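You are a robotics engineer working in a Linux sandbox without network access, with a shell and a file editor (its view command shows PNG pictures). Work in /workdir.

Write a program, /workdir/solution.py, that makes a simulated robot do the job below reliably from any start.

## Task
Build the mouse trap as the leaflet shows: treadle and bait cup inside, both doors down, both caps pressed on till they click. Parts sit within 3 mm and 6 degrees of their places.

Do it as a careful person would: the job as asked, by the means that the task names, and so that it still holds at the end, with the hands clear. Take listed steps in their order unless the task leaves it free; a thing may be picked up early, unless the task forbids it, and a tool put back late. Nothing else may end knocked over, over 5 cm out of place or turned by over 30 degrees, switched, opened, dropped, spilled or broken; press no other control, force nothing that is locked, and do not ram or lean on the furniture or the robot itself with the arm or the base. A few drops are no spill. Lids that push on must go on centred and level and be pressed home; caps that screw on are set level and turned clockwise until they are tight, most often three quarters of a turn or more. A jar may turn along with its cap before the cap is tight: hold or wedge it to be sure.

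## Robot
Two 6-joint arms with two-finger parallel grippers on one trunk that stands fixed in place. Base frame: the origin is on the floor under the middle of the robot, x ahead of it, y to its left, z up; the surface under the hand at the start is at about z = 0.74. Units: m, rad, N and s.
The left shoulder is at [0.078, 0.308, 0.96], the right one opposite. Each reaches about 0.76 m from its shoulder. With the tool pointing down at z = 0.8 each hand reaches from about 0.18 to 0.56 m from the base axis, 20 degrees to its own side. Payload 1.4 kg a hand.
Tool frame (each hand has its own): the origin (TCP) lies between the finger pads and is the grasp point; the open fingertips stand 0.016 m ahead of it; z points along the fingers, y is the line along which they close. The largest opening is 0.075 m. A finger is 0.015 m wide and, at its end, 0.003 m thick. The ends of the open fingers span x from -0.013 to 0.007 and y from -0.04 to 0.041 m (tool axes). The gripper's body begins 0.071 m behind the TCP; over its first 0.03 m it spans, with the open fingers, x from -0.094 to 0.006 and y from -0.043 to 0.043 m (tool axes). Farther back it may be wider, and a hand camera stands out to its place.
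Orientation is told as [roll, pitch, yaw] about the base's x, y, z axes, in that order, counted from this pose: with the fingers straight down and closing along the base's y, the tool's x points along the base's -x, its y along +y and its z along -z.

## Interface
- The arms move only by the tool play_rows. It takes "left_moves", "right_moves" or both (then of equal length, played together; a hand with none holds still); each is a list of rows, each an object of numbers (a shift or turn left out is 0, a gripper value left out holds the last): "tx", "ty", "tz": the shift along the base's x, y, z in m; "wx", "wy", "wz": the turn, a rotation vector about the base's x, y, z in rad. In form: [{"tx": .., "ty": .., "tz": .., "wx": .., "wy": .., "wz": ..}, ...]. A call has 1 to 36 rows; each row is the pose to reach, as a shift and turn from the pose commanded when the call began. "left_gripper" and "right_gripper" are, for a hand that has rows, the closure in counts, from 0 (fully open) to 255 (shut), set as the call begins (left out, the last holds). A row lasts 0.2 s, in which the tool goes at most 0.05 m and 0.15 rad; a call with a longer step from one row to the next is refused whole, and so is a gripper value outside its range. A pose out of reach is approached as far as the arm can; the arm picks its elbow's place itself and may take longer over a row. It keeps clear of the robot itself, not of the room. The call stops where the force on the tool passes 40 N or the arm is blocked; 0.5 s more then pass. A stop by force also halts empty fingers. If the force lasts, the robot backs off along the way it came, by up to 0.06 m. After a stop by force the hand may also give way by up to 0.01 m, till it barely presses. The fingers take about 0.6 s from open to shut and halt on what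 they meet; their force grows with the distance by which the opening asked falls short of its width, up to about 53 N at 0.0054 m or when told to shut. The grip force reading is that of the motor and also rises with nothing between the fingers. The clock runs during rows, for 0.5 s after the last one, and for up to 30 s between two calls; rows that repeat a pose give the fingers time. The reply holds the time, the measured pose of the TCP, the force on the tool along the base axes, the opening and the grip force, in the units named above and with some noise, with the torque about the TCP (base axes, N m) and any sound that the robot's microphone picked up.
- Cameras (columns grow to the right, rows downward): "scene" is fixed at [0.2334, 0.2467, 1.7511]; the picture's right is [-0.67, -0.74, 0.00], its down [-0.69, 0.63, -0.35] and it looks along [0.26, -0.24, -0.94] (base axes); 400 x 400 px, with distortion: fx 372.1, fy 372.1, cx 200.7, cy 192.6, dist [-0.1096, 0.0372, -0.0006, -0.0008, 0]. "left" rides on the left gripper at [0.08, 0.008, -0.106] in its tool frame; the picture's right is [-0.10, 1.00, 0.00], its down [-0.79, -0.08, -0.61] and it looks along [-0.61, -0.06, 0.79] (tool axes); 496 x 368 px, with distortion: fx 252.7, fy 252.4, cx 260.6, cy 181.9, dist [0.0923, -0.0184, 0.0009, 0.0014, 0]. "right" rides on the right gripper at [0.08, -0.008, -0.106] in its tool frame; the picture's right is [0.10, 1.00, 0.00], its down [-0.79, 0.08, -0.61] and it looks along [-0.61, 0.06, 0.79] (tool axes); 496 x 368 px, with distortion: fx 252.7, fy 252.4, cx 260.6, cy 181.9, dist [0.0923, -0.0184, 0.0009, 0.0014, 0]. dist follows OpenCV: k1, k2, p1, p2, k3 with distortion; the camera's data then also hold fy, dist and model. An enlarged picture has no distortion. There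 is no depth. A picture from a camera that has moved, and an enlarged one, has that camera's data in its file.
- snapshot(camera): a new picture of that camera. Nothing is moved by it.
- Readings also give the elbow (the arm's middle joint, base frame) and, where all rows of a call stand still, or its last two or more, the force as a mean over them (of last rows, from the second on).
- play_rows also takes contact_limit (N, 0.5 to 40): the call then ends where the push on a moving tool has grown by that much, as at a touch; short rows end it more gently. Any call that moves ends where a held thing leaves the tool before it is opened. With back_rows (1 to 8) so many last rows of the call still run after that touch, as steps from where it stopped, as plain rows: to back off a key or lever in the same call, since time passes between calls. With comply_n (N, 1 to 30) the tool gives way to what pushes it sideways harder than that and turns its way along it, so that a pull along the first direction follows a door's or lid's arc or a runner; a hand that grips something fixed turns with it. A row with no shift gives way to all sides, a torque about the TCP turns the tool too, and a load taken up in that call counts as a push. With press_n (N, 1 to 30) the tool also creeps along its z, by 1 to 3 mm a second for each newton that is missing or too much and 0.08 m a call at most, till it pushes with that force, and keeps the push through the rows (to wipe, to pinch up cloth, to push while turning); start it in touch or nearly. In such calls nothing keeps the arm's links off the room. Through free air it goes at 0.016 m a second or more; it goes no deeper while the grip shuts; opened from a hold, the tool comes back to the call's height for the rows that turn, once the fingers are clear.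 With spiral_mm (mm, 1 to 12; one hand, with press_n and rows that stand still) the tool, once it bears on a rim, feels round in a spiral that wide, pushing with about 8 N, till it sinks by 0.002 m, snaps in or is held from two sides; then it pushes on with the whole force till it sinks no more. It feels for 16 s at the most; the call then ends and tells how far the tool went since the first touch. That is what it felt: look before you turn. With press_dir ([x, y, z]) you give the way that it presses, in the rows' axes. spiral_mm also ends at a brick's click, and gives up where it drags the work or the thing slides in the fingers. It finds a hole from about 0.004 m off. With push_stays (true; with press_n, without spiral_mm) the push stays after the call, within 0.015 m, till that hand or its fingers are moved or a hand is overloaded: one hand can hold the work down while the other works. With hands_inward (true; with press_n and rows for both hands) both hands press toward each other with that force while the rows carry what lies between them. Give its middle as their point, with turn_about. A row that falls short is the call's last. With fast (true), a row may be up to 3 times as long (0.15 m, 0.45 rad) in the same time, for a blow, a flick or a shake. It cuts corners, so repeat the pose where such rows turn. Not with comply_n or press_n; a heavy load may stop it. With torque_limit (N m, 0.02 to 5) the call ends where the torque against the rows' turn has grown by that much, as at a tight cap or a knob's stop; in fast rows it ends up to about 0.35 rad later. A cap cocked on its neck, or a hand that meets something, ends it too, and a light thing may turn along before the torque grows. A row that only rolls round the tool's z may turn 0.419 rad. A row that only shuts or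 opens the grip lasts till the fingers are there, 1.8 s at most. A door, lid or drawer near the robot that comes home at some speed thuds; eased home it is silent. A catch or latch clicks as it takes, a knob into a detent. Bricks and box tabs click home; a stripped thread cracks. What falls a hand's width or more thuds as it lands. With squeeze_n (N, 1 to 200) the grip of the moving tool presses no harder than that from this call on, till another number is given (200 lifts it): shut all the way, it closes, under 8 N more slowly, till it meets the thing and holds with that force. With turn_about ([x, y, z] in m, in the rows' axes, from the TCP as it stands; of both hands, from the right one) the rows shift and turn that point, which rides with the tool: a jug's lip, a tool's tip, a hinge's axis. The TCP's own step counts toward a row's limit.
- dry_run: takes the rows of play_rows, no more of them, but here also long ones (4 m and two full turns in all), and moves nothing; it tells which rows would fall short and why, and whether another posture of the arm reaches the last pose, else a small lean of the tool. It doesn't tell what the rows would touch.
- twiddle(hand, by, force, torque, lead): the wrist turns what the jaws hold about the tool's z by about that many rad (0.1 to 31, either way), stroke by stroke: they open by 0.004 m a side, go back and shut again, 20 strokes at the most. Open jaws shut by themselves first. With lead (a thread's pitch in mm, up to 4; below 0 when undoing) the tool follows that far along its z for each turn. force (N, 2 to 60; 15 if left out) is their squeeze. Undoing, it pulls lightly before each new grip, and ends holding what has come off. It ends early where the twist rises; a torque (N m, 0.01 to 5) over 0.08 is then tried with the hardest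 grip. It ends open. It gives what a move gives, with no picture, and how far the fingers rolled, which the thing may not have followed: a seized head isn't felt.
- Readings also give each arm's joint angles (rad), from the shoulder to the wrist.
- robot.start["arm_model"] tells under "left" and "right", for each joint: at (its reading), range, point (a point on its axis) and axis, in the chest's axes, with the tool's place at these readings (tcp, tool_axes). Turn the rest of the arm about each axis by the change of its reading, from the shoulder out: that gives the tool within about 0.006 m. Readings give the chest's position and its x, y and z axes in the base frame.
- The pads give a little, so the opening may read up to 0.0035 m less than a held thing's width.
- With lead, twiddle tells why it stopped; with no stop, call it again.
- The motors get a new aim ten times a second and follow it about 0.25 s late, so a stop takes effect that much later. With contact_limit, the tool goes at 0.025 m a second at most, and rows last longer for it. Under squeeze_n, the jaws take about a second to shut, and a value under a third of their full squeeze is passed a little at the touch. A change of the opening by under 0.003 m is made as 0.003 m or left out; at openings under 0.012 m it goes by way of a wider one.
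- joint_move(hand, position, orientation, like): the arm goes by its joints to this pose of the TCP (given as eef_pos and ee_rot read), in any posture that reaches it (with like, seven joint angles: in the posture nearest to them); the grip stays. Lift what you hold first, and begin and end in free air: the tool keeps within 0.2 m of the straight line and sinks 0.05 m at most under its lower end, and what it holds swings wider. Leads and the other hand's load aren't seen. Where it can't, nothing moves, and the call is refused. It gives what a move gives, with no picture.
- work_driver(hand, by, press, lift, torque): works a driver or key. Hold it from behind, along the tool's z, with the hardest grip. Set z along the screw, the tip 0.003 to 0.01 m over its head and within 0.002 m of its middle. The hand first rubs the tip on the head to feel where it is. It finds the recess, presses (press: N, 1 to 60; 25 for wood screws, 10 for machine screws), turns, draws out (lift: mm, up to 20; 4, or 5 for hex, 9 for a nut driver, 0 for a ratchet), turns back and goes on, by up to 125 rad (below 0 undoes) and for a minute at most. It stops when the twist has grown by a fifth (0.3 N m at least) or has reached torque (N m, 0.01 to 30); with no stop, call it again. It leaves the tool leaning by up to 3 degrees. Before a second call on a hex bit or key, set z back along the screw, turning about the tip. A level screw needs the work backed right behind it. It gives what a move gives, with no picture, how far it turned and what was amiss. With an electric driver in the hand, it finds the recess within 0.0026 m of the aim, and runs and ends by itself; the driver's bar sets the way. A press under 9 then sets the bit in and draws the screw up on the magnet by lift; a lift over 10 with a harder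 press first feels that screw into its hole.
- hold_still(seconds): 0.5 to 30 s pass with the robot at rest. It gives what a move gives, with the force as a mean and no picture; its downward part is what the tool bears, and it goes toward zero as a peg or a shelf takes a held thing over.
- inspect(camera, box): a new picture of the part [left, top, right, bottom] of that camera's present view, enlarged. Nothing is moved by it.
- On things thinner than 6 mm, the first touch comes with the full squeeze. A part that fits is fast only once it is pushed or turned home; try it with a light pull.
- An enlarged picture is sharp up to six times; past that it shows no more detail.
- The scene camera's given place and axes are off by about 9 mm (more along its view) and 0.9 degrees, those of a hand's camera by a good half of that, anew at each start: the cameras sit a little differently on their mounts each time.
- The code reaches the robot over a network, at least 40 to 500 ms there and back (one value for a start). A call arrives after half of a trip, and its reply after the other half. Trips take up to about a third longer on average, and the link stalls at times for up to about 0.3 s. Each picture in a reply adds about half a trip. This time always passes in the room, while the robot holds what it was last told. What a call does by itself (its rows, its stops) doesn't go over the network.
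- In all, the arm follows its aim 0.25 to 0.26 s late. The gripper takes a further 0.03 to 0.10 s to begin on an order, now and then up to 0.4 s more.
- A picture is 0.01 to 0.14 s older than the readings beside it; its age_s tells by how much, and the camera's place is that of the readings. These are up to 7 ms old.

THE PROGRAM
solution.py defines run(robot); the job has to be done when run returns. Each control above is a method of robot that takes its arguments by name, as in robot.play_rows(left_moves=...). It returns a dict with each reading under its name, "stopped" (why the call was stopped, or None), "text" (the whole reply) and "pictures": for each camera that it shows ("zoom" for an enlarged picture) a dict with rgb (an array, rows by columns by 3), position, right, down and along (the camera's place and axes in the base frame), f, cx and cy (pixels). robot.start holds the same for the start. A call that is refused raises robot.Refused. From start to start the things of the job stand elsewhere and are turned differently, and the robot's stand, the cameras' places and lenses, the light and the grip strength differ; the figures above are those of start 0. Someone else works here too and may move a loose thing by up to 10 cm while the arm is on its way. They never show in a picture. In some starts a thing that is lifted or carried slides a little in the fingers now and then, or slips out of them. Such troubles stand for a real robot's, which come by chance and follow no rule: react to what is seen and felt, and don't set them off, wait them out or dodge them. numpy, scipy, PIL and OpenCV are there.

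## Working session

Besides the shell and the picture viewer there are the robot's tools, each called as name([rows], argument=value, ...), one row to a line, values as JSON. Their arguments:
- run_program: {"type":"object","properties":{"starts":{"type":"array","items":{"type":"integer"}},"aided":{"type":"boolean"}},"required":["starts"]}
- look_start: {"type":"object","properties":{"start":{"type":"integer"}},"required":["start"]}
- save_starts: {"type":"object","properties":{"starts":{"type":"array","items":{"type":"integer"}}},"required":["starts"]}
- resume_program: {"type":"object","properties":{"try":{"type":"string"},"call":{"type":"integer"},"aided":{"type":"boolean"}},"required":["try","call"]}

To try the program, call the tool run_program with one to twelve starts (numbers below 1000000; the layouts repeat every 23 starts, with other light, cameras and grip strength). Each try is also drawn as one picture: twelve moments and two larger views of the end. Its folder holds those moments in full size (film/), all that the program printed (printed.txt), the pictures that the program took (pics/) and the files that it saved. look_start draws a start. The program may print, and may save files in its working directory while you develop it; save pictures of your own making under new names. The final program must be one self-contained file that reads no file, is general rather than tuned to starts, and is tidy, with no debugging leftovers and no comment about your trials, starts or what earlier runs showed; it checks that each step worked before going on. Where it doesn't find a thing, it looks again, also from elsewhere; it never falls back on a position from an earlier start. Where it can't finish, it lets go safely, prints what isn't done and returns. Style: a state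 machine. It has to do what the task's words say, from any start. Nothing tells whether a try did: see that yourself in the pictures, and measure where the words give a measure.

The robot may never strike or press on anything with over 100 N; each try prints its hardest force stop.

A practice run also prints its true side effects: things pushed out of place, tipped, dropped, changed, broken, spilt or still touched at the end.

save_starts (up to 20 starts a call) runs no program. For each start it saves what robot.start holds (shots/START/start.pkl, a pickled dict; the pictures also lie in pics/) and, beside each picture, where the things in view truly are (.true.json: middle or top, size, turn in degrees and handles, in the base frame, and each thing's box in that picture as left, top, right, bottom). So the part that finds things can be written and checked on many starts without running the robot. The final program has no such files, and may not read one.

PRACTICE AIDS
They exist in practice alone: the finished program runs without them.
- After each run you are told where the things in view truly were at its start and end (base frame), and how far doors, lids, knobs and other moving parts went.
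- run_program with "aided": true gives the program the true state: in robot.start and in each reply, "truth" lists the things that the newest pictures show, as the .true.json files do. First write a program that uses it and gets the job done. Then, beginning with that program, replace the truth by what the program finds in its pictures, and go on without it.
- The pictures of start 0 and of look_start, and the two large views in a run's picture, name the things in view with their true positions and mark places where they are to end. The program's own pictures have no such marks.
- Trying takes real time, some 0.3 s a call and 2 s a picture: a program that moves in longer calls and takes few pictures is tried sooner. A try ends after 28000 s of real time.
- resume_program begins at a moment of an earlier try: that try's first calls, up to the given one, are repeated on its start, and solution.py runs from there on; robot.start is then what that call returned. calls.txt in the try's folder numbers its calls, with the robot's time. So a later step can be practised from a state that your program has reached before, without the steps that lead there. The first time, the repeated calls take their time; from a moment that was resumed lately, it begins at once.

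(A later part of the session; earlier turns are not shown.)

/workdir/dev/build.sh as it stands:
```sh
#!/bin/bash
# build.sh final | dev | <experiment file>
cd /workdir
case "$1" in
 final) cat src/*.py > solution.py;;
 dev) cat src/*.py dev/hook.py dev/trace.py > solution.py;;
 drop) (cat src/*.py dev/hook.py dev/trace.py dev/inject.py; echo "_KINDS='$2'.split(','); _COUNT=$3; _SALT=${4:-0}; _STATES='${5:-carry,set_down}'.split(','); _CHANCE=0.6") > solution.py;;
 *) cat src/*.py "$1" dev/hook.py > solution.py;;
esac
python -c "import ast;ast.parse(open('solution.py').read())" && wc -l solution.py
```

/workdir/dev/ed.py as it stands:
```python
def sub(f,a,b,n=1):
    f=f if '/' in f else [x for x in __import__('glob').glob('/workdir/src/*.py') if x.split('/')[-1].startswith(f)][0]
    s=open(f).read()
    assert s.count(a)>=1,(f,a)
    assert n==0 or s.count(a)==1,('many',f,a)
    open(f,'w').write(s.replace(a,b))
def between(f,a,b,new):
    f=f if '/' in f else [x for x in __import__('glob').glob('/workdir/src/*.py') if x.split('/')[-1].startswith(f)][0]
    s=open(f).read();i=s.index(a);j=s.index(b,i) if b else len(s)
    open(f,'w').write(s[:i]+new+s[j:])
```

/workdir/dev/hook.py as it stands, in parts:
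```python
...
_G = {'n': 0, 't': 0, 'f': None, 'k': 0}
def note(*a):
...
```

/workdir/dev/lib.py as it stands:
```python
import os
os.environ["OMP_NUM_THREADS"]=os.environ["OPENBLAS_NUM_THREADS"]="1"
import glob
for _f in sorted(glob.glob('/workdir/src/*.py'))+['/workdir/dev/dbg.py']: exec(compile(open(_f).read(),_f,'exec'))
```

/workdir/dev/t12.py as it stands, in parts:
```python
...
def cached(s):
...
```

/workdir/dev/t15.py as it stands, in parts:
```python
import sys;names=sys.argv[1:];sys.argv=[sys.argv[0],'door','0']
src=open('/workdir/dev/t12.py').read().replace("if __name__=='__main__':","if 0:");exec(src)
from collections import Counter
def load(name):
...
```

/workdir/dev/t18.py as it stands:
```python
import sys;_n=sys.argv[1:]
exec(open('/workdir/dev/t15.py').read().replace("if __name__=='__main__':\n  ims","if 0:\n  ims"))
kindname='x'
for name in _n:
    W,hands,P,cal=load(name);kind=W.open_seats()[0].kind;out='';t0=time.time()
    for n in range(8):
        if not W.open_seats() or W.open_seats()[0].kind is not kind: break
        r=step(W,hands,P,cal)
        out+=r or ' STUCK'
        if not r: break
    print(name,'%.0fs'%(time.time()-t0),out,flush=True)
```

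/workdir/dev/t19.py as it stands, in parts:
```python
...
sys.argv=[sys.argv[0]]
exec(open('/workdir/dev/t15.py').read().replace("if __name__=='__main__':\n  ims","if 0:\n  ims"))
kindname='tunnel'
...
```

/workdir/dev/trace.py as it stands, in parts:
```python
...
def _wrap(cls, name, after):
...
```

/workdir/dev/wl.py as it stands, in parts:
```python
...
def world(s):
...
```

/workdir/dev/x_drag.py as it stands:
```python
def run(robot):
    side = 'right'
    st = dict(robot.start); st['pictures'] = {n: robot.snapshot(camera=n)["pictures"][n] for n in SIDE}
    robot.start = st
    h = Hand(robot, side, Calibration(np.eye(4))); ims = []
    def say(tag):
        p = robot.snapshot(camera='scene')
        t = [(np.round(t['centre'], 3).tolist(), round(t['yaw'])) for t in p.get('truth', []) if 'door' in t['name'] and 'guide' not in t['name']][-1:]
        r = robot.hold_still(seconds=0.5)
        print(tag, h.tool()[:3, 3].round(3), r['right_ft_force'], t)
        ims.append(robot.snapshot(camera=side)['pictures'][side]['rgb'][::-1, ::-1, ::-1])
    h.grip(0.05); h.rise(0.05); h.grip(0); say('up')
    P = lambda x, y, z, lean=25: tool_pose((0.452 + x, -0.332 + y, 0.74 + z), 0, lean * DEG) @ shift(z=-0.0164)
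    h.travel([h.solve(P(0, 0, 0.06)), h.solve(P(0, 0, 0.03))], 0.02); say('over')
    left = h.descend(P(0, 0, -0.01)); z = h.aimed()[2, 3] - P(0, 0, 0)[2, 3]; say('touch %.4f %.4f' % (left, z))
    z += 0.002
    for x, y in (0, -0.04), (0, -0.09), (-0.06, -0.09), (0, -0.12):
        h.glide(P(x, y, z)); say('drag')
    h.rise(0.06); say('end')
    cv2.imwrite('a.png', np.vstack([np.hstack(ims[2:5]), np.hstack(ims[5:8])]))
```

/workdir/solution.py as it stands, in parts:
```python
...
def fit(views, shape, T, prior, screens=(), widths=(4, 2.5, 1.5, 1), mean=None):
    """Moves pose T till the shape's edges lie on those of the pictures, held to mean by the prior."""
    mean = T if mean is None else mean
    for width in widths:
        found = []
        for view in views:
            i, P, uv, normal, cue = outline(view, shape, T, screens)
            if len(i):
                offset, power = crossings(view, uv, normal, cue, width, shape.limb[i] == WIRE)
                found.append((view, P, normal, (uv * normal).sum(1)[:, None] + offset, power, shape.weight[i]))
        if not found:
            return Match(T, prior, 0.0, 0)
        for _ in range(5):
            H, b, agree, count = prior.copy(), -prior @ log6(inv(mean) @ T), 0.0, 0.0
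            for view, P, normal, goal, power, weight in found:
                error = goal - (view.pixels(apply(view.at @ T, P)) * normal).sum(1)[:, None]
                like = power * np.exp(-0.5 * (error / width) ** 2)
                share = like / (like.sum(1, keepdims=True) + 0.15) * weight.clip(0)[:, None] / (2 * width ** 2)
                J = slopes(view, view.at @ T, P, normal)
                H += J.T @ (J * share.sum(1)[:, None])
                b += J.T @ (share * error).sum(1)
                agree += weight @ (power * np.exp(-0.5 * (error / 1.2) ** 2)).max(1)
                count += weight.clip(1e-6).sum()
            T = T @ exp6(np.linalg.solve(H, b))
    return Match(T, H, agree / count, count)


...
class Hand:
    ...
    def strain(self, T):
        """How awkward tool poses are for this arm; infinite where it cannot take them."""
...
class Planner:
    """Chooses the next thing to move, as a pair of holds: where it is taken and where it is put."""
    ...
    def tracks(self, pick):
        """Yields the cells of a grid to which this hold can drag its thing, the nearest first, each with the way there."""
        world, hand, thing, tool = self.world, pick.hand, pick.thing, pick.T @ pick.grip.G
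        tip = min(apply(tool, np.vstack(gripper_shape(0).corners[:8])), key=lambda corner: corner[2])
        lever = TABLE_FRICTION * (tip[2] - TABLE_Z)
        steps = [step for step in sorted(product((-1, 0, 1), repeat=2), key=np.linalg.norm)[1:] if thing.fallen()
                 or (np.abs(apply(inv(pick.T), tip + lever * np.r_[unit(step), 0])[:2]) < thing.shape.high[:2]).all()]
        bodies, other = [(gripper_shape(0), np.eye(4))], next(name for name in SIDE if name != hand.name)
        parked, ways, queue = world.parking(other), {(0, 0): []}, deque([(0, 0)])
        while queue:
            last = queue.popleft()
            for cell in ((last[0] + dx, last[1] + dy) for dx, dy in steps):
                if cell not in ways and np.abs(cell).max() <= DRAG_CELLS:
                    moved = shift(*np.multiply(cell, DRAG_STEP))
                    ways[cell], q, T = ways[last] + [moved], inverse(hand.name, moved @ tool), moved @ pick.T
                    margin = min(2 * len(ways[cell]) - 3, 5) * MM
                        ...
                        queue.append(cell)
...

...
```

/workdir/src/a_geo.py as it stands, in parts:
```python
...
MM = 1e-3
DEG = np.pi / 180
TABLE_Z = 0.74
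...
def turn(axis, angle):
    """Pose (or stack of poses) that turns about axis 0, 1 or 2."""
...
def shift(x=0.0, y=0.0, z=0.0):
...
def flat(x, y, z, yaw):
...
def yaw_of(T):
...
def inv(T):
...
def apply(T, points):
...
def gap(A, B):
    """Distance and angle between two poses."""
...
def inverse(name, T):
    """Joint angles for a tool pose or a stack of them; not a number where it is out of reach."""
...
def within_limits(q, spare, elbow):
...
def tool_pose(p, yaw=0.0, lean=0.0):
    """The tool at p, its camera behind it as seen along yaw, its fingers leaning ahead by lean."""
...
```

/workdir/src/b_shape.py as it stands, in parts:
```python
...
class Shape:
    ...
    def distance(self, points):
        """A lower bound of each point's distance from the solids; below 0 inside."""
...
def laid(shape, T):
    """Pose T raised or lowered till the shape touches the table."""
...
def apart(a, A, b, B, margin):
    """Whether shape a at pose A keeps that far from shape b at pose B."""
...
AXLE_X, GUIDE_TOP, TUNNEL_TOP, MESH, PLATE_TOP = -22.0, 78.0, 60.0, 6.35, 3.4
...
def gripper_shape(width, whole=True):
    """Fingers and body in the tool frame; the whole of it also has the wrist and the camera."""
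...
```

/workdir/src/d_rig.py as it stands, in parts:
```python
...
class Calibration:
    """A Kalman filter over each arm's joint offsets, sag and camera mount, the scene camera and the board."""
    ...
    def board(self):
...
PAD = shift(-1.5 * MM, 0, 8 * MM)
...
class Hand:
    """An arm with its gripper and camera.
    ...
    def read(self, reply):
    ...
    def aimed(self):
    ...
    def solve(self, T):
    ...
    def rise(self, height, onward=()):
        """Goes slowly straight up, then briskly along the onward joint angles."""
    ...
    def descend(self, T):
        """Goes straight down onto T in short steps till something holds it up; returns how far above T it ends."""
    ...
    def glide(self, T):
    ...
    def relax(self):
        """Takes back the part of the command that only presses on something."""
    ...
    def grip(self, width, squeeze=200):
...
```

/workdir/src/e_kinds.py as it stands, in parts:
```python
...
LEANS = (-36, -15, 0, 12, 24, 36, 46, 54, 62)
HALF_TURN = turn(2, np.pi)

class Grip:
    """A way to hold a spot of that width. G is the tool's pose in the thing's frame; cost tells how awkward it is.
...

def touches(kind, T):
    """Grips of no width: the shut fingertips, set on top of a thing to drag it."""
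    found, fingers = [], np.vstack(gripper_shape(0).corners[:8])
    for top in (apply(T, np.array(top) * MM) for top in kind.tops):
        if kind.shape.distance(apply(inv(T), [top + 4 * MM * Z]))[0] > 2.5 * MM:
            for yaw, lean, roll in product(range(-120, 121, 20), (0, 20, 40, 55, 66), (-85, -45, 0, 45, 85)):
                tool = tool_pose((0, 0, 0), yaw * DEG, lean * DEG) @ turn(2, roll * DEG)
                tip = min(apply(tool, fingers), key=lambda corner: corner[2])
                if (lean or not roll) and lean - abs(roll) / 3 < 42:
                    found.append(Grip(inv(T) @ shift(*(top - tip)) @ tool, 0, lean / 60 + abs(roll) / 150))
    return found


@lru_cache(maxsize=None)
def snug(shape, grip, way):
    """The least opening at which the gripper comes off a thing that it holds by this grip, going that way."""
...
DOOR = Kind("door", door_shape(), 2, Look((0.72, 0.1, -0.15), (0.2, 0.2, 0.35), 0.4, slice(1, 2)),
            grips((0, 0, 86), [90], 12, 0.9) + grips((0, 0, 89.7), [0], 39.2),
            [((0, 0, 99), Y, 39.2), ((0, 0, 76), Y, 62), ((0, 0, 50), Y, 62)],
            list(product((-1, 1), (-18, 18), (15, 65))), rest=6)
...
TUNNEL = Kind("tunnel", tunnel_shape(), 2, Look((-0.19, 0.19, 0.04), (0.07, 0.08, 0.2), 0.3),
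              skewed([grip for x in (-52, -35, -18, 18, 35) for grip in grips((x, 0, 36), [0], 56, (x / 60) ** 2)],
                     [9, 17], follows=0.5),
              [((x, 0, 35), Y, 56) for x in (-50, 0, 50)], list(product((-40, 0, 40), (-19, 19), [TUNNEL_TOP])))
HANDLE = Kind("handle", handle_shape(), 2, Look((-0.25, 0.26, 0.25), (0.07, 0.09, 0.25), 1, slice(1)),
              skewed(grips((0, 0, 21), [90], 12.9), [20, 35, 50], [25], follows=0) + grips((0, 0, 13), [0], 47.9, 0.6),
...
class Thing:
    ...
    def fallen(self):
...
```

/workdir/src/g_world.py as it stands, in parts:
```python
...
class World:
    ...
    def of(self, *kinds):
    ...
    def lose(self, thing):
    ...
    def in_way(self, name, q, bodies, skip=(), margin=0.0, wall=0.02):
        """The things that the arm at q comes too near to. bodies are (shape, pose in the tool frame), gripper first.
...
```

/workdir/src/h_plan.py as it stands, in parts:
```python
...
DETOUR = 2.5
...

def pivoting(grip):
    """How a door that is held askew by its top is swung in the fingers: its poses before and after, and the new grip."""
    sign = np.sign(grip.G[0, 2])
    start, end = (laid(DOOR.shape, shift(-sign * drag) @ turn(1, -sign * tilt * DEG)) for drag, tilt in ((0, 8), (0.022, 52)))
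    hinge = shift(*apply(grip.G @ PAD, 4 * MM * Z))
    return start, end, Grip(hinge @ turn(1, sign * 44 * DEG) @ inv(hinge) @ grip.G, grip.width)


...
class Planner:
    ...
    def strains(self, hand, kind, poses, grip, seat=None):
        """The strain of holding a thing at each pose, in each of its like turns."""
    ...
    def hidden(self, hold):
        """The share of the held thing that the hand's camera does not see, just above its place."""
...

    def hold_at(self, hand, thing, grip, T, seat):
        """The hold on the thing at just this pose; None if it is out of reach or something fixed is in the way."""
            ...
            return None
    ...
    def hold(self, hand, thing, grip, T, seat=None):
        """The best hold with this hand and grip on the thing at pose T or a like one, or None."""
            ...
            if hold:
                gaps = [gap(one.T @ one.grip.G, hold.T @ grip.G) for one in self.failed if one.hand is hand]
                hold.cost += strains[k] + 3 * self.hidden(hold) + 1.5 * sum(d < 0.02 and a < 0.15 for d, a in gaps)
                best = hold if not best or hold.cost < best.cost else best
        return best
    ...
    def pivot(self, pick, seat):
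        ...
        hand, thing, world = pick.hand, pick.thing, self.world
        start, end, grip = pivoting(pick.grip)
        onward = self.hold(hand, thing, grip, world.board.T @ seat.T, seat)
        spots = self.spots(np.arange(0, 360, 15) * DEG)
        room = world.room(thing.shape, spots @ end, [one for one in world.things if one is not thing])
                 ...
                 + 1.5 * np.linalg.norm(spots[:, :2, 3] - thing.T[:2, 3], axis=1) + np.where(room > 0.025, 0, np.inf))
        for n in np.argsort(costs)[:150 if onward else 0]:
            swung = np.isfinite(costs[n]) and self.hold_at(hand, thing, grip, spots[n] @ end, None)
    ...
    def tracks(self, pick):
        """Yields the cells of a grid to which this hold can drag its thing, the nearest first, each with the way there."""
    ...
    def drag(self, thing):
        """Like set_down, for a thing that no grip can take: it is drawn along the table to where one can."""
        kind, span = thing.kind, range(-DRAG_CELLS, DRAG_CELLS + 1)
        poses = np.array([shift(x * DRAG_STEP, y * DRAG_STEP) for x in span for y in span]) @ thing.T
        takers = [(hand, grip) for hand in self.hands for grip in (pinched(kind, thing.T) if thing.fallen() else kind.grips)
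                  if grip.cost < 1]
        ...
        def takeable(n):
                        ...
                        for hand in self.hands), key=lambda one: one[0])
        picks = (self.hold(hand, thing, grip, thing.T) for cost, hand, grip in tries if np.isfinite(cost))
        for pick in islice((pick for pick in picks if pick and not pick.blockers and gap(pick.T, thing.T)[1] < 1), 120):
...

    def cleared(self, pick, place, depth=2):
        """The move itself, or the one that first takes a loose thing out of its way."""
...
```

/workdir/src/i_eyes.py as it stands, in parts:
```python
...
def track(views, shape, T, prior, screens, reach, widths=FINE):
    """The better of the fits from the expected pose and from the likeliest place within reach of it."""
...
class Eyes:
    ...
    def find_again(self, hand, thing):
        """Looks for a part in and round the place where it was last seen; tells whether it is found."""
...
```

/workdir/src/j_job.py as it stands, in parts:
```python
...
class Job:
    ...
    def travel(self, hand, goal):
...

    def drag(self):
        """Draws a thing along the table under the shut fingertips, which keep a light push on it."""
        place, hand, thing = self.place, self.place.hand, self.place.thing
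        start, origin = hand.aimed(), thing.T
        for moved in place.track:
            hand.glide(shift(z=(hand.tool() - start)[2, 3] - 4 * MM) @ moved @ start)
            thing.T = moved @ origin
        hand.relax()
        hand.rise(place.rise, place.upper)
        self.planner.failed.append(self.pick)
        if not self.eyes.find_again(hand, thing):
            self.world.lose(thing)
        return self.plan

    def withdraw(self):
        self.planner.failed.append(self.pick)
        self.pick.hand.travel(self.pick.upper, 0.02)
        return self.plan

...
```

```bash
cd /workdir/dev; python - <<'E'
from ed import *
sub('e_','list(product((-40, 0, 40), (-19, 19), [TUNNEL_TOP])))','list(product((-55, -30, 0, 30, 55), (-35, 35), [TUNNEL_TOP])))')
between('e_','def touches','@lru_cache','''def touches(kind, T):
    """Grips of no width: the shut fingers, set on top of a thing or hooked over its far edge to drag it."""
    found, fingers = [], gripper_shape(0, False)
    for top in (apply(T, np.array(top) * MM) for top in kind.tops):
        if kind.shape.distance(apply(inv(T), [top + 4 * MM * Z]))[0] > 2.5 * MM:
            for yaw, lean, roll in product(range(-120, 121, 20), (0, 20, 40, 55, 62, 68), (-85, -45, 0, 45, 85)):
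                tool = tool_pose((0, 0, 0), yaw * DEG, lean * DEG) @ turn(2, roll * DEG)
                tool = shift(*(top - min(apply(tool, fingers.hull), key=lambda corner: corner[2]))) @ tool
                if ((lean or not roll) and lean - abs(roll) / 3 < 42
                        and not apart(fingers, shift(z=-7 * MM) @ tool, kind.shape, T, 0)):
                    found.append(Grip(inv(T) @ tool, 0, lean / 60 + abs(roll) / 150))
    return found


''')
E
sed -n '/^def touches/,/^def snug/p' ../src/e_kinds.py | tail -5; sed -n '/^def gripper_of/,/^def gripper_shape/p' ../src/b_shape.py; python t19.py 2>&1 | tail -12
```

```text
    return found


@lru_cache(maxsize=None)
def snug(shape, grip, way):
def gripper_of(opening, whole):
    s, w = Shape(), opening / 2
    levels = [(16.4, -4.7, 2.9), (-11, -29, 7.6), (-30, -50, 15.5), (-47, -86, 29), (-63, -90, 29)]
    for b in (-1, 1):
        for pair in zip(levels, levels[1:]):
            s.solid([(x, b * y, z) for z, far, thick in pair for x in (far, 6.5) for y in (w, w + thick)])
    s.box((-94, 7), (-50, 50), (-90, -56), weight=0)
    if whole:
        s.lathe((-44, 0, -195), Z, [(32, 0), (32, 105)], seen=False)
        s.box((-20, 80), (-14, 14), (-123, -110), weight=0)
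        s.solid([(88 + x, y, -117 + z) for y in (-21, 21) for x, z in [(17, 0), (-17, 0), (0, 17), (0, -17)]])
    return s.done()


def gripper_shape(width, whole=True):
  track left lean 55 z [ 0.8 -0.3] cam [-0.6 -0.5] [0.059 0.035] 0 []
  track left lean 55 z [ 0.8 -0.3] cam [-0.4 -0.9] [0.064 0.035] 2 (array([ 1, -1]), array([1, 0]))
  track left lean 55 z [ 0.8 -0.3] cam [-0.4 -0.9] [0.039 0.035] 2 (array([1, 0]), array([1, 1]))
  track left lean 55 z [ 0.6 -0.5] cam [-0.7 -0.7] [0.064 0.032] 0 []
  track left lean 55 z [ 0.8 -0.3] cam [-0.4 -0.9] [0.009 0.035] 35 (array([0, 1]), array([ 2, 15]))
inf 1.529820442199707
```

```bash
cd /workdir/dev; cat > t20.py <<'E'
import sys
sys.argv=[sys.argv[0]]
exec(open('/workdir/dev/t15.py').read().replace("if __name__=='__main__':\n  ims","if 0:\n  ims"))
kindname='tunnel'
W,hands,P,cal=cached(18);th=W.of(TUNNEL)[0];fingers=gripper_shape(0,False)
for top in product((-62,-40,40,62),(-35,),[TUNNEL_TOP]):
  for h in hands:
    out=[]
    for lean in (55,60,65,70):
        best=(0,)
        for yaw,roll in product(range(-60,61,10),range(-110,111,10)):
            tool=tool_pose((0,0,0),yaw*DEG,lean*DEG)@turn(2,roll*DEG)
            tool=shift(*(apply(th.T,np.array(top)*MM)-min(apply(tool,fingers.hull),key=lambda c:c[2])))@tool
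            q=inverse(h.name,np.array([tool,shift(z=0.025)@tool]))
            if within_limits(q,0.1,0.3).all() and q[:,2].min()>best[0] and not W.in_way(h.name,q[0],[(gripper_shape(0),np.eye(4))],[th]) and apart(gripper_shape(0),tool,th.shape,th.T,-0.5*MM): best=(round(float(q[:,2].min()),2),yaw,roll)
        out.append((lean,best))
    print(top[:2],h.name,out)
E
python t20.py
```

```text
(-62, -35) left [(55, (0,)), (60, (0,)), (65, (0,)), (70, (0,))]
(-62, -35) right [(55, (0,)), (60, (0,)), (65, (0,)), (70, (0.59, 10, 30))]
(-40, -35) left [(55, (0,)), (60, (0,)), (65, (0,)), (70, (0,))]
(-40, -35) right [(55, (0,)), (60, (0,)), (65, (0,)), (70, (0.53, 10, 30))]
(40, -35) left [(55, (0,)), (60, (0,)), (65, (0,)), (70, (0.41, -30, 30))]
(40, -35) right [(55, (0,)), (60, (0,)), (65, (0,)), (70, (0,))]
(62, -35) left [(55, (0.44, -40, 90)), (60, (0,)), (65, (0.53, -10, -40)), (70, (0.7, -30, 30))]
(62, -35) right [(55, (0,)), (60, (0,)), (65, (0,)), (70, (0,))]
```

```bash
cd /workdir/dev; cat > t20.py <<'E'
exec(open('/workdir/dev/wl.py').read())
for s in range(23):
    W,hands,P,cal=world(s);th=W.of(TUNNEL)[0]
    room=W.room(th.shape,th.T[None],[o for o in W.things if o is not th])[0]
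    print(s,th.T[:2,3].round(3),round(yaw_of(th.T)/DEG)%180,'room %.3f'%room,end=' | ')
    if s%3==2: print()
E
python t20.py
```

```text
0 [0.565 0.332] 110 room 0.024 | 1 [0.597 0.373] 109 room 0.034 | 2 [0.585 0.397] 92 room 0.099 | 
3 [0.516 0.342] 174 room 0.056 | 4 [0.749 0.229] 153 room 0.044 | 5 [0.502 0.316] 121 room 0.062 | 
6 [0.499 0.311] 3 room 0.024 | 7 [ 0.581 -0.147] 41 room 0.017 | 8 [0.587 0.348] 20 room 0.041 | 
9 [0.601 0.511] 179 room 0.026 | 10 [ 0.603 -0.071] 174 room 0.025 | 11 [0.651 0.483] 11 room 0.083 | 
12 [0.61  0.345] 96 room 0.038 | 13 [0.624 0.384] 74 room 0.039 | 14 [0.59  0.446] 78 room 0.038 | 
15 [0.395 0.539] 152 room 0.037 | 16 [0.579 0.412] 12 room 0.063 | 17 [0.584 0.308] 65 room 0.038 | 
18 [ 0.738 -0.033] 101 room 0.037 | 19 [0.63  0.448] 71 room 0.043 | 20 [0.582 0.338] 99 room 0.061 | 
21 [0.592 0.405] 96 room 0.024 | 22 [0.602 0.439] 130 room 0.017 | 
```

```bash
cd /workdir/dev; cat > x_fr.py <<'E'

def run(robot):
    side = 'left'
    h = Hand(robot, side, Calibration(np.eye(4))); fingers = gripper_shape(0, False)
    def tun():
        p = robot.snapshot(camera='scene')
        t = [t for t in p.get('truth', []) if 'tunnel' in t['name']]
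        return np.r_[t[0]['centre'], t[0]['yaw']] if t else None
    h.grip(0); at = tun(); sign = 1
    for lean, roll, push, way in [(55, 85, 4, Y), (55, 85, 14, Y), (55, 45, 4, Y), (55, 0, 4, Y), (55, 0, 12, Y), (30, 0, 4, Y), (30, 0, 8, -X)]:
        tool = tool_pose((0, 0, 0), 0, lean * DEG) @ turn(2, roll * DEG)
        tool = shift(*(np.r_[at[:2], 0.80] - min(apply(tool, fingers.hull), key=lambda c: c[2]))) @ tool
        try: h.travel([h.solve(shift(z=0.07) @ tool), h.solve(shift(z=0.025) @ tool)], 0.03)
        except Trouble as t: print(lean, roll, t); continue
        left = h.descend(shift(z=-0.02) @ tool); z = h.tool()[2, 3] - tool[2, 3]
        d = 0.03 * way * (sign if way is Y else 1); sign = -sign
        h.glide(shift(z=z - push * MM) @ tool)
        h.glide(shift(*d) @ shift(z=z - push * MM) @ tool)
        r = robot.hold_still(seconds=0.5); gone = h.tool()[:3, 3] - tool[:3, 3]
        h.relax(); h.rise(0.06); new = tun()
        print(lean, roll, push, 'touch %.1f' % (z / MM), 'hand', (gone / MM).round(), 'F', r['left_ft_force'], 'tunnel', None if new is None else ((new - at) * [1000, 1000, 1000, 1]).round())
        at = at if new is None else new
E
cd /workdir; dev/build.sh dev/x_fr.py; pgrep -fa t12
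```

```text
2944 solution.py
```

run_program(starts=[2], aided=true)

```text
start 2: the program ran to its end; ended at 220 s after 133 calls; force stops 0; side effects: none; picture: runs/030_start2/film.png
truly, at the start (base frame, m): trap board middle [0.494, 0.038, 0.784], turned -93.0 degrees; trap treadle middle [0.37, 0.007, 0.754], turned 54.0 degrees; bait cup middle [0.347, 0.084, 0.752], turned -115.0 degrees; mesh tunnel middle [0.585, 0.397, 0.77], turned -88.0 degrees; carrying handle middle [0.404, -0.149, 0.759], turned -122.0 degrees; door guide middle [0.371, 0.378, 0.779], turned -121.0 degrees; drop door middle [0.56, -0.201, 0.797], turned -90.0 degrees; door guide middle [0.397, 0.21, 0.779], turned -74.0 degrees; drop door middle [0.56, -0.257, 0.797], turned -90.0 degrees; push cap middle [0.498, -0.298, 0.748], turned -141.0 degrees; push cap middle [0.315, -0.056, 0.748], turned 45.0 degrees
truly, at the end (base frame, m): trap board middle [0.494, 0.038, 0.784], turned -93.0 degrees; trap treadle middle [0.37, 0.007, 0.754], turned 54.0 degrees; bait cup middle [0.347, 0.084, 0.752], turned -115.0 degrees; mesh tunnel middle [0.578, 0.381, 0.77], turned -88.0 degrees; carrying handle middle [0.404, -0.149, 0.759], turned -122.0 degrees; door guide middle [0.371, 0.378, 0.779], turned -121.0 degrees; drop door middle [0.56, -0.201, 0.797], turned -90.0 degrees; door guide middle [0.397, 0.21, 0.779], turned -74.0 degrees; drop door middle [0.56, -0.257, 0.797], turned -90.0 degrees; push cap middle [0.498, -0.298, 0.748], turned -141.0 degrees; push cap middle [0.315, -0.056, 0.748], turned 45.0 degrees; mouse trap leaflet middle [0.786, 0.052, 0.873], turned -91.0 degrees
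55 85 4 touch -20.6 hand [ -0.  30. -24.] F [0.1, -0.7, 1.4] tunnel [0. 0. 0. 0.]
55 85 14 touch -18.8 hand [  4. -27. -26.] F [0.0, 0.8, 0.0] tunnel [ 1. -6.  0.  0.]
55 45 4 touch -19.4 hand [ -1.  30. -23.] F [-0.2, -0.2, 0.1] tunnel [0. 0. 0. 0.]
55 0 4 touch -18.4 hand [ -0. -31. -22.] F [0.0, -0.5, -1.0] tunnel [0. 0. 0. 0.]
55 0 12 touch -19.0 hand [  4.  31. -25.] F [-1.2, -1.2, 1.0] tunnel [0. 0. 0. 0.]
30 0 4 touch -17.3 hand [  2. -29. -19.] F [-0.2, 1.5, 0.8] tunnel [  4. -10.   0.   0.]
30 0 8 touch -17.9 hand [-20.   0. -19.] F [2.1, 0.8, 1.7] tunnel [-12.   0.   0.   0.]
calls 133 cpu 1
```

```bash
cd /workdir; python - <<'E'
s=open('dev/x_fr.py').read()
s=s.replace("h.travel([h.solve(shift(z=0.07) @ tool), h.solve(shift(z=0.025) @ tool)], 0.03)","h.travel([h.solve(shift(z=0.04) @ tool), h.solve(shift(z=-0.008) @ tool)], 0.03)").replace("shift(z=-0.02) @ tool); z","shift(z=-0.055) @ tool); z").replace("h.rise(0.06)","h.rise(0.05)")
open('dev/x_fr.py','w').write(s)
E
dev/build.sh dev/x_fr.py
```

```text
2944 solution.py
```

run_program(starts=[2], aided=true)

```text
start 2: the program ran to its end; ended at 164 s after 95 calls; force stops 0; side effects: none; picture: runs/031_start2/film.png
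truly, at the start (base frame, m): trap board middle [0.494, 0.038, 0.784], turned -93.0 degrees; trap treadle middle [0.37, 0.007, 0.754], turned 54.0 degrees; bait cup middle [0.347, 0.084, 0.752], turned -115.0 degrees; mesh tunnel middle [0.585, 0.397, 0.77], turned -88.0 degrees; carrying handle middle [0.404, -0.149, 0.759], turned -122.0 degrees; door guide middle [0.371, 0.378, 0.779], turned -121.0 degrees; drop door middle [0.56, -0.201, 0.797], turned -90.0 degrees; door guide middle [0.397, 0.21, 0.779], turned -74.0 degrees; drop door middle [0.56, -0.257, 0.797], turned -90.0 degrees; push cap middle [0.498, -0.298, 0.748], turned -141.0 degrees; push cap middle [0.315, -0.056, 0.748], turned 45.0 degrees
truly, at the end (base frame, m): trap board middle [0.494, 0.038, 0.784], turned -93.0 degrees; trap treadle middle [0.37, 0.007, 0.754], turned 54.0 degrees; bait cup middle [0.347, 0.084, 0.752], turned -115.0 degrees; mesh tunnel middle [0.582, 0.387, 0.77], turned -89.0 degrees; carrying handle middle [0.404, -0.149, 0.759], turned -122.0 degrees; door guide middle [0.371, 0.378, 0.779], turned -121.0 degrees; drop door middle [0.56, -0.201, 0.797], turned -90.0 degrees; door guide middle [0.397, 0.21, 0.779], turned -74.0 degrees; drop door middle [0.56, -0.257, 0.797], turned -90.0 degrees; push cap middle [0.498, -0.298, 0.748], turned -141.0 degrees; push cap middle [0.315, -0.056, 0.748], turned 45.0 degrees; mouse trap leaflet middle [0.786, 0.052, 0.873], turned -91.0 degrees
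55 85 4 touch -26.0 hand [  3.  30. -26.] F [0.1, -1.0, 0.6] tunnel [1. 8. 0. 0.]
55 85 14 touch -25.8 hand [  8. -26. -28.] F [0.9, 0.9, 1.7] tunnel [ 1. -5.  0.  0.]
55 45 4 touch -25.8 hand [  3.  30. -25.] F [-1.3, 0.1, 1.3] tunnel [1. 5. 0. 0.]
55 0 4 touch -26.5 hand [  4. -29. -24.] F [0.7, 0.6, 1.5] tunnel [0. 0. 0. 0.]
55 0 12 touch -24.5 hand [  7.  31. -25.] F [-0.6, 0.0, 2.2] tunnel [0. 0. 0. 0.]
30 0 4 touch -20.2 hand [  6. -25. -20.] F [1.3, 0.9, 2.6] tunnel [  6. -18.   0.  -1.]
30 0 8 touch -20.0 hand [-17.   1. -21.] F [2.2, 0.6, 3.6] tunnel [-12.   0.   0.   0.]
calls 95 cpu 1
```

```bash
cd /workdir/dev; python - <<'E'
from ed import *
sub('e_','list(product((-55, -30, 0, 30, 55), (-35, 35), [TUNNEL_TOP])))','list(product((-52, 52), (-36, -21, 21, 36), [TUNNEL_TOP])))')
between('e_','def touches','@lru_cache','''def touches(kind, T):
    """Grips of no width, to drag a thing: the shut fingertips are hooked over its far edge, or only set on its top."""
    found, fingers = [], gripper_shape(0, False).hull

    def free(point):
        return kind.shape.distance(apply(inv(T), [point]))[0] > 2.5 * MM

    for top in (apply(T, np.array(top) * MM) for top in kind.tops):
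        for yaw, lean, roll in product(range(-120, 121, 20), (0, 20, 40, 55, 66), (-85, -45, 0, 45, 85)):
            tool = tool_pose((0, 0, 0), yaw * DEG, lean * DEG) @ turn(2, roll * DEG)
            hooked = free(top)
            if ((lean or not roll) and lean - abs(roll) / 3 < 42 and free(top + 4 * MM * Z)
                    and not (hooked and (lean > 60 or free(top - 0.012 * tool[:3, 2] * [1, 1, 0])))):
                tip = min(apply(tool, fingers), key=lambda corner: corner[2])
                found.append(Grip(inv(T) @ shift(*(top - tip)) @ tool, 0, lean / 60 + abs(roll) / 150 + 3 * (not hooked)))
    return found


''')
between('j_','    def drag(self):','    def withdraw','''    def drag(self):
        """Draws a thing along the table under the shut fingers, which keep a light push on it unless they slide off."""
        place, hand, thing = self.place, self.place.hand, self.place.thing
        start, touch = hand.aimed(), hand.tool()[2, 3]
        for moved in place.track:
            hand.glide(shift(z=(hand.tool() - start)[2, 3] - 6 * MM) @ moved @ start)
            if hand.tool()[2, 3] < touch - 8 * MM:
                break
        else:
            thing.T = place.track[-1] @ thing.T
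        hand.relax()
        hand.rise(place.rise, place.upper)
        self.planner.failed.append(self.pick)
        if not self.eyes.find_again(hand, thing):
            self.world.lose(thing)
        return self.plan

''')
E
cat > t19.py <<'E'
import sys
sys.argv=[sys.argv[0]]
exec(open('/workdir/dev/t15.py').read().replace("if __name__=='__main__':\n  ims","if 0:\n  ims"))
kindname='tunnel'
W,hands,P,cal=cached(18);th=W.of(TUNNEL)[0]
for x,y,yaw in (0.738,-0.033,101),(0.732,-0.033,96),(0.721,-0.03,93),(0.711,-0.039,88):
    th.T=flat(x,y,TABLE_Z,yaw*DEG)
    t0=time.time();c,a,b=P.drag(th);print(c,time.time()-t0)
    if a:
        t=a.T@a.grip.G;print(a.hand.name,apply(a.grip.G,[0,0,0.0164]).round(3),t[:3,2].round(2),t[:3,0].round(1),[tuple((m[:2,3]/0.02).round().astype(int).tolist()) for m in b.track])
E
python t19.py 2>&1 | tail -12
```

```text
inf 1.216592788696289
11.905652765279417 1.5033936500549316
right [-0.058 -0.022  0.063] [ 0.82 -0.   -0.57] [-0.   1.  -0.1] [(-1, 0), (-2, 0), (-3, 0), (-4, 1), (-5, 2), (-6, 3), (-7, 4), (-8, 5)]
11.434290290936236 1.6378676891326904
right [-0.058 -0.023  0.063] [ 0.82  0.   -0.57] [-0.   1.  -0.1] [(-1, 0), (-2, 0), (-3, 0), (-4, 1), (-5, 2), (-6, 3), (-7, 4), (-8, 5)]
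8.49118206333769 0.9533758163452148
right [-0.058 -0.038  0.063] [ 0.82  0.   -0.57] [-0.   1.  -0.1] [(-1, 0), (-2, 0), (-3, 0), (-4, 1), (-5, 2), (-6, 3), (-7, 4), (-8, 5)]
```

```bash
cd /workdir/dev; python - <<'E'
from ed import *
sub('e_','list(product((-52, 52), (-36, -21, 21, 36), [TUNNEL_TOP])))','[(a * x, b * y, TUNNEL_TOP) for x, y in ((50, 36), (40, 19)) for a in (-1, 1) for b in (-1, 1)])')
sub('e_','''              [((x, 0, 35), Y, 56) for x in (-50, 0, 50)], [(a''','''              [((x, 0, 35), Y, 56) for x in (-50, 0, 50)],
              [(a''')
sub('e_','+ 3 * (not hooked)))','+ UNHOOKED * (not hooked)))')
sub('e_','HALF_TURN = turn(2, np.pi)','HALF_TURN, UNHOOKED = turn(2, np.pi), 3')
sub('h_','''def pivoting(grip):
    """How a door that is held askew by its top is swung in the fingers: its poses before and after, and the new grip."""
    sign = np.sign(grip.G[0, 2])
    start, end = (laid(DOOR.shape, shift(-sign * drag) @ turn(1, -sign * tilt * DEG)) for drag, tilt in ((0, 8), (0.022, 52)))
    hinge = shift(*apply(grip.G @ PAD, 4 * MM * Z))
    return start, end, Grip(hinge @ turn(1, sign * 44 * DEG) @ inv(hinge) @ grip.G, grip.width)
''','''def pivoting(grip, degrees):
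    """How a door that is held askew by its top is swung in the fingers: its poses before and after, and the new grip."""
    sign, hinge = np.sign(grip.G[0, 2]), shift(*apply(grip.G @ PAD, 4 * MM * Z))
    start, end = (laid(DOOR.shape, shift(-sign * swing / 2 * MM) @ turn(1, -sign * (8 + swing) * DEG)) for swing in (0, degrees))
    return start, end, Grip(hinge @ turn(1, sign * degrees * DEG) @ inv(hinge) @ grip.G, grip.width)
''')
sub('h_','''        start, end, grip = pivoting(pick.grip)
        onward = self.hold(hand, thing, grip, world.board.T @ seat.T, seat)
        spots''','''        for degrees in 44, 30, 18:
            start, end, grip = pivoting(pick.grip, degrees)
            if onward := self.hold(hand, thing, grip, world.board.T @ seat.T, seat):
                break
        else:
            return np.inf, None, None
        spots''')
sub('h_','[:150 if onward else 0]','[:150]')
sub('h_','''                gaps = [gap(one.T @ one.grip.G, hold.T @ grip.G) for one in self.failed if one.hand is hand]
                hold.cost += strains[k] + 3 * self.hidden(hold) + 1.5 * sum(d < 0.02 and a < 0.15 for d, a in gaps)
''','''                hold.cost += strains[k] + 3 * self.hidden(hold) + 1.5 * self.failures(hold)
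''')
sub('h_','''    def hold_at(self''','''    def failures(self, hold):
        """How often a hold like this one has been tried in vain."""
        gaps = [gap(one.T @ one.grip.G, hold.T @ hold.grip.G) for one in self.failed if one.hand is hold.hand]
        return sum(distance < 0.02 and angle < 0.15 for distance, angle in gaps)

    def hold_at(self''')
between('h_','        picks = (self.hold(hand, thing, grip, thing.T) for cost','    def cleared','''        picks = (self.hold_at(hand, thing, grip, thing.T, None) for cost, hand, grip in tries if np.isfinite(cost))
        for pick in islice((pick for pick in picks if pick and not pick.blockers and self.failures(pick) < 3), 120):
            for (x, y), track in self.tracks(pick):
                if len(track) > 1 and takeable(span.index(x) * len(span) + span.index(y)):
                    track = track if thing.fallen() or pick.grip.cost < UNHOOKED else track[:2]
                    if place := self.hold_at(pick.hand, thing, pick.grip, track[-1] @ thing.T, None):
                        place.track = track
                        return 3 * DETOUR, pick, place
        return np.inf, None, None

''')
sub('h_','''        """Like set_down, for a thing that no grip can take: it is drawn along the table to where one can."""''','''        """Like set_down, for a thing that no grip can take: it is drawn along the table to where one can.

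        A standing thing that cannot be hooked only gets a short pull, which brings it a little nearer.
        """''')
E
python t19.py 2>&1 | tail -12; (python t18.py door_4_1 door_4_3 &  python t18.py door_3_0 door_5_1 door_2_2; wait) 2>&1 | cut -c1-250
```

```text
inf 1.2504262924194336
7.5 1.5158665180206299
right [-0.046 -0.02   0.063] [ 0.82 -0.   -0.57] [-0.   1.  -0.1] [(-1, 0), (-2, 0)]
7.5 1.6644105911254883
right [-0.046 -0.021  0.063] [ 0.82  0.   -0.57] [-0.   1.  -0.1] [(-1, 0), (-2, 0)]
7.5 0.9988892078399658
right [-0.056 -0.038  0.063] [ 0.82  0.   -0.57] [-0.   1.  -0.1] [(-1, 0), (-2, 0), (-3, 0), (-4, 1), (-5, 2), (-6, 3), (-7, 4), (-8, 5)]
door_4_1 18s  DRAG:r40/15[0.02 0.3 ]r-27 doo:R56~26
door_3_0 45s  DRAG:r20/4[ 0.02 -0.08]r0 doo:R63> doo:L38~6
door_4_3 34s  DRAG:r0/6[-0.02 -0.12]r0 doo:R111> doo:R56!edge~26
door_5_1 63s  DRAG:r0/2[ 0.02 -0.04]r0 doo:R63> doo:L51~21
door_2_2 21s  DRAG:r20/2[ 0.   -0.04]r-0 doo:R38~6
```

```bash
cd /workdir/dev; python - <<'E'
from ed import *
sub('e_','''    found, fingers = [], gripper_shape(0, False).hull
''','''    found = []
''')
sub('e_','''                tip = min(apply(tool, fingers), key=lambda corner: corner[2])
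                found.append(Grip(inv(T) @ shift(*(top - tip)) @ tool, 0, lean / 60 + abs(roll) / 150 + UNHOOKED * (not hooked)))''','''                cost = lean / 60 + abs(roll) / 150 + UNHOOKED * (not hooked)
                found.append(Grip(inv(T) @ shift(*(top - fingertip(tool))) @ tool, 0, cost))''')
sub('e_','''def touches(kind, T):''','''def fingertip(tool):
    """The lowest corner of the shut fingers' ends."""
    return min(apply(tool, np.vstack(gripper_shape(0).corners[0:8:4])), key=lambda corner: corner[2])


def touches(kind, T):''')
sub('h_','''        tip = min(apply(tool, np.vstack(gripper_shape(0).corners[:8])), key=lambda corner: corner[2])
''','''        tip = fingertip(tool)
''')
E
python t19.py 2>&1 | tail -12; cat > x_tun.py <<'E'

def _nm(s):
    k = _G['moves'] = _G.get('moves', -1) + 1
    th = s.world.of(TUNNEL)[0]; h = s.hands[0]; r = h.robot.snapshot(camera='scene')
    note('TUNNEL', [(np.round(t['centre'], 3).tolist(), round(t['yaw'])) for t in r.get('truth', []) if 'tunnel' in t['name']])
    if k > 1: return None
    gs = [g for g in touches(TUNNEL, th.T) if g.cost < UNHOOKED and abs((th.T @ g.G)[2, 2] + 0.574) < 0.01 and abs((th.T @ g.G)[2, 1]) > 0.7 and (th.T @ g.G)[0, 2] > 0.7]
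    gs.sort(key=lambda g: h.strain(th.T @ g.G) + (1 if k else -1) * 5 * (th.T @ g.G)[1, 3])
    for g in gs:
        a = s.hold_at(h, th, g, th.T, None); track = [shift(-0.02 * n) for n in (1, 2, 3)]
        b = a and s.hold_at(h, th, g, track[-1] @ th.T, None)
        if b: b.track = track; note('DRAG', fingertip(g.G), (th.T @ g.G)[:3, 2]); return a, b
Planner.next_move = _nm
_wrap(Hand, 'glide', lambda s, r, T: note(' glide', s.tool()[:3, 3].round(4), s.force))
E
cd /workdir; cat src/*.py dev/hook.py dev/trace.py dev/x_tun.py > solution.py; cd dev; (nohup python t15.py cap_0_0 cap_4_0 cap_5_1 cap_0_1 > a.txt 2>&1 &)
```

```text
7.5 2.3307626247406006
right [-0.046 -0.019  0.063] [ 0.91 -0.   -0.41] [-0.   1.  -0.1] [(-1, 0), (-2, 0)]
7.5 2.1570003032684326
right [-0.046 -0.02   0.063] [ 0.91 -0.   -0.41] [-0.   1.  -0.1] [(-1, 0), (-2, 0)]
7.5 1.6350069046020508
right [-0.046 -0.022  0.063] [ 0.86  0.31 -0.41] [-0.4  0.9 -0.1] [(-1, 0), (-2, 0)]
7.5 0.7734410762786865
right [-0.056 -0.038  0.063] [ 0.82  0.   -0.57] [-0.   1.  -0.1] [(-1, 0), (-2, 0), (-3, 0), (-4, 1), (-5, 2), (-6, 3), (-7, 4), (-8, 5)]
```

run_program(starts=[2], aided=true)

```text
start 2: the program ran to its end; ended at 270 s after 161 calls; force stops 0; side effects: none; picture: runs/032_start2/film.png
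truly, at the start (base frame, m): trap board middle [0.494, 0.038, 0.784], turned -93.0 degrees; trap treadle middle [0.37, 0.007, 0.754], turned 54.0 degrees; bait cup middle [0.347, 0.084, 0.752], turned -115.0 degrees; mesh tunnel middle [0.585, 0.397, 0.77], turned -88.0 degrees; carrying handle middle [0.404, -0.149, 0.759], turned -122.0 degrees; door guide middle [0.371, 0.378, 0.779], turned -121.0 degrees; drop door middle [0.56, -0.201, 0.797], turned -90.0 degrees; door guide middle [0.397, 0.21, 0.779], turned -74.0 degrees; drop door middle [0.56, -0.257, 0.797], turned -90.0 degrees; push cap middle [0.498, -0.298, 0.748], turned -141.0 degrees; push cap middle [0.315, -0.056, 0.748], turned 45.0 degrees
truly, at the end (base frame, m): trap board middle [0.494, 0.038, 0.784], turned -93.0 degrees; trap treadle middle [0.37, 0.007, 0.754], turned 54.0 degrees; bait cup middle [0.347, 0.084, 0.752], turned -115.0 degrees; mesh tunnel middle [0.493, 0.398, 0.77], turned -87.0 degrees; carrying handle middle [0.404, -0.149, 0.759], turned -122.0 degrees; door guide middle [0.371, 0.378, 0.779], turned -121.0 degrees; drop door middle [0.56, -0.201, 0.797], turned -90.0 degrees; door guide middle [0.397, 0.21, 0.779], turned -74.0 degrees; drop door middle [0.56, -0.257, 0.797], turned -90.0 degrees; push cap middle [0.498, -0.298, 0.748], turned -141.0 degrees; push cap middle [0.315, -0.056, 0.748], turned 45.0 degrees; mouse trap leaflet middle [0.786, 0.052, 0.873], turned -91.0 degrees
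There is no way to fetch the treadle.
Not built in: treadle, cup, guide, guide, tunnel, door, door, handle, cap, cap
calls 161 cpu 27
```

```bash
cd /workdir; grep -E "TUNNEL|DRAG|glide|descend|TROUBLE|Error" runs/032_start2/notes.txt | cut -c1-150; cat dev/a.txt | cut -c1-260
```

```text
[106 167s] TUNNEL [([0.585, 0.397, 0.77], -88)]
[106 167s] DRAG [ 0.05  -0.036  0.06 ] [ 0.8192 -0.     -0.5736]
[124 201s]  descend 3.6 (3.08 -0.17 3.56 | 1.30 0.30 0.24) lags [1.1, 0.1, 0.4, -0.2, 0.1, -0.2, 0.2, 3.6] F [-1.2, -0.5, 2.6]
[124 201s] DRAG cpu 24
[125 204s]  glide [0.6047 0.4562 0.8044] [1.1, 0.6, 3.2]
[126 206s]  glide [0.5837 0.4563 0.8042] [1.4, 0.5, 1.0]
[127 208s]  glide [0.5649 0.4566 0.8052] [1.0, 1.0, 1.4]
[132 214s] TUNNEL [([0.539, 0.395, 0.77], -81)]
[132 214s] DRAG [-0.05  -0.036  0.06 ] [ 0.7698  0.2802 -0.5736]
[149 247s]  descend 2.8 (3.50 -0.39 2.75 | -0.55 0.07 -0.10) lags [-1.1, -1.5, -1.9, -2.7, -2.4, -1.0, -0.2, 2.8] F [-0.3, -0.4, 2.4]
[149 247s] DRAG cpu 27
[150 249s]  glide [0.5732 0.3425 0.8052] [1.6, 0.2, 0.8]
[151 252s]  glide [0.5517 0.3426 0.805 ] [0.4, 0.2, 1.6]
[152 254s]  glide [0.5324 0.343  0.8052] [1.4, 0.9, 2.3]
[157 259s] TUNNEL [([0.493, 0.398, 0.77], -87)]
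cap_0_0 [ 0.48 -0.08] 0 [] {'reach': 49, 'board': 20, 'board, rack': 3}
cap_4_0 [ 0.36 -0.17] 0 [] {'reach': 45, 'board': 27}
cap_5_1 [ 0.31 -0.04] 0 [] {'reach': 42, 'board': 20, 'frame,board': 10}
cap_0_1 [ 0.42 -0.35] 14 [('r', 175, 15, 0), ('r', 175, 15, 0), ('r', 168, 15, 0), ('r', 168, 15, 0), ('r', 156, 15, 0), ('r', 156, 15, 0)] {'reach': 24, 'free': 4}
```

View /workdir/dev/o.png

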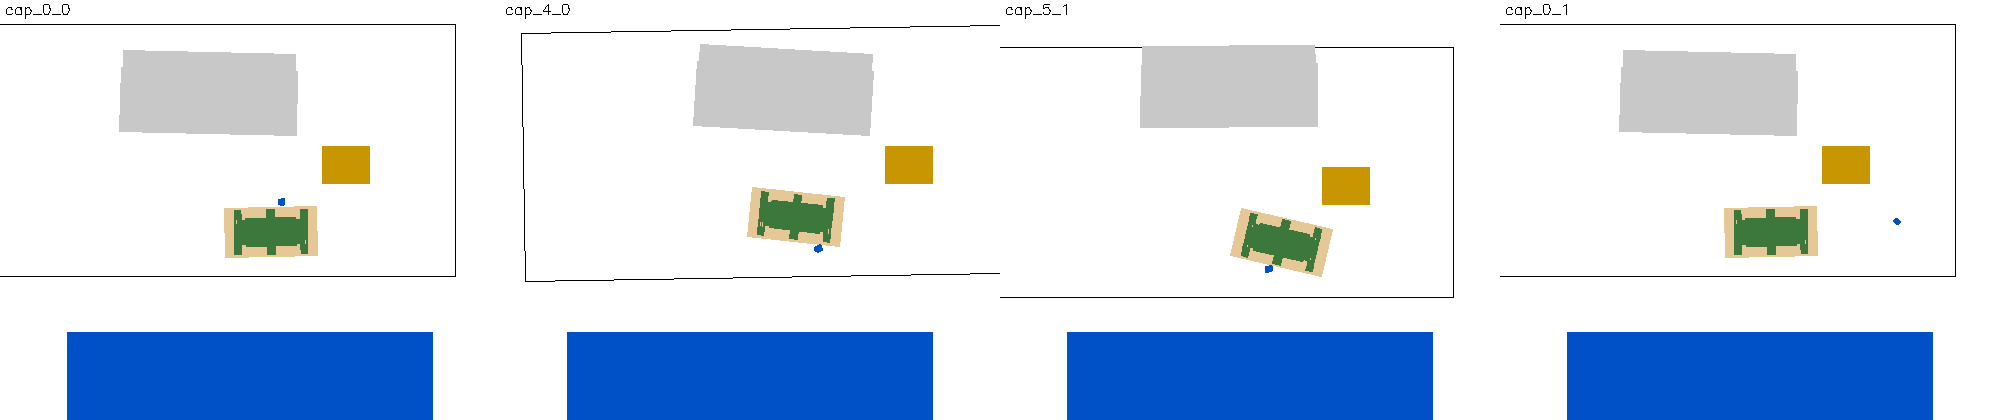

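```bash
cd /workdir; for f in runs/*/notes.txt; do if ! grep -q "INJECT plan" $f; then n=$(grep -c "^\[[0-9]* [0-9]*s\] MOVE" $f); [ $n -gt 3 ] && echo "$(dirname $f | cut -c6-) m$n $(grep -o "the [a-z]* has slipped" $f | cut -d' ' -f2 | tr '\n' ' ')"; fi; done | tr '\n' ';'; echo; grep -h HUNTED runs/*/notes.txt | grep -E "cap|cup" | sed -E 's/.*HUNTED [0-9]+ //; s/\[\(.*\)\]//' | cut -c1-100
```

```text
012_start23 m4 ;012_start33 m77 ;014_start33 m7 ;017_start33 m5 ;017_start46 m4 ;017_start47 m9 ;018_start33 m10 ;018_start47 m8 ;018_start48 m9 ;018_start49 m8 ;018_start50 m6 ;018_start51 m12 ;018_start52 m15 ;018_start53 m12 ;019_start47 m13 ;019_start48 m15 guide guide ;019_start49 m13 treadle ;019_start50 m15 door door door door ;026_start60 m55 guide guide tunnel cap cap ;026_start61 m14 ;026_start62 m14 ;026_start63 m12 ;026_start65 m14 ;026_start66 m14 ;029_start18 m32 ;
cup  at [ 0.459 -0.111  0.747] up [-0.1   0.05  0.99] low 5.6 truth[ 8.2 -3.  -7.3] yaw3
cap  NONE
cap  at [ 0.467 -0.062  0.822] up [ 0.76  0.02 -0.65] low 67.6 truth[ 114.3 -207.4   68.6] yaw6
cap  NONE
cap  at [ 0.408 -0.162  0.795] up [ 0.98  0.04 -0.21] low 44.6 truth[228.7 114.8  44.9] yaw-1
cap  at [ 0.49  -0.319  0.739] up [-0.02 -0.02  1.  ] low -1.0 truth[ 1.7  8.5 -0.8] yaw-2
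cup  at [ 0.42  -0.019  0.763] up [ 0.5  -0.32  0.81] low 16.0 truth[-3.7  7.8  2.1] yaw-4
cup  at [0.451 0.202 0.737] up [-0.03  0.02  1.  ] low -3.6 truth[-4.7  9.  -3.3] yaw3
cap  NONE
cap  at [ 0.385 -0.214  0.741] up [-0.01  0.02  1.  ] low 0.9 truth[-1.2 -9.6  1.1] yaw0
cap  NONE
cap  at [ 0.428 -0.324  0.755] up [ 0.02  0.   -1.  ] low -1.4 truth[-3.5 -8.4 -1.3] yaw-7
```

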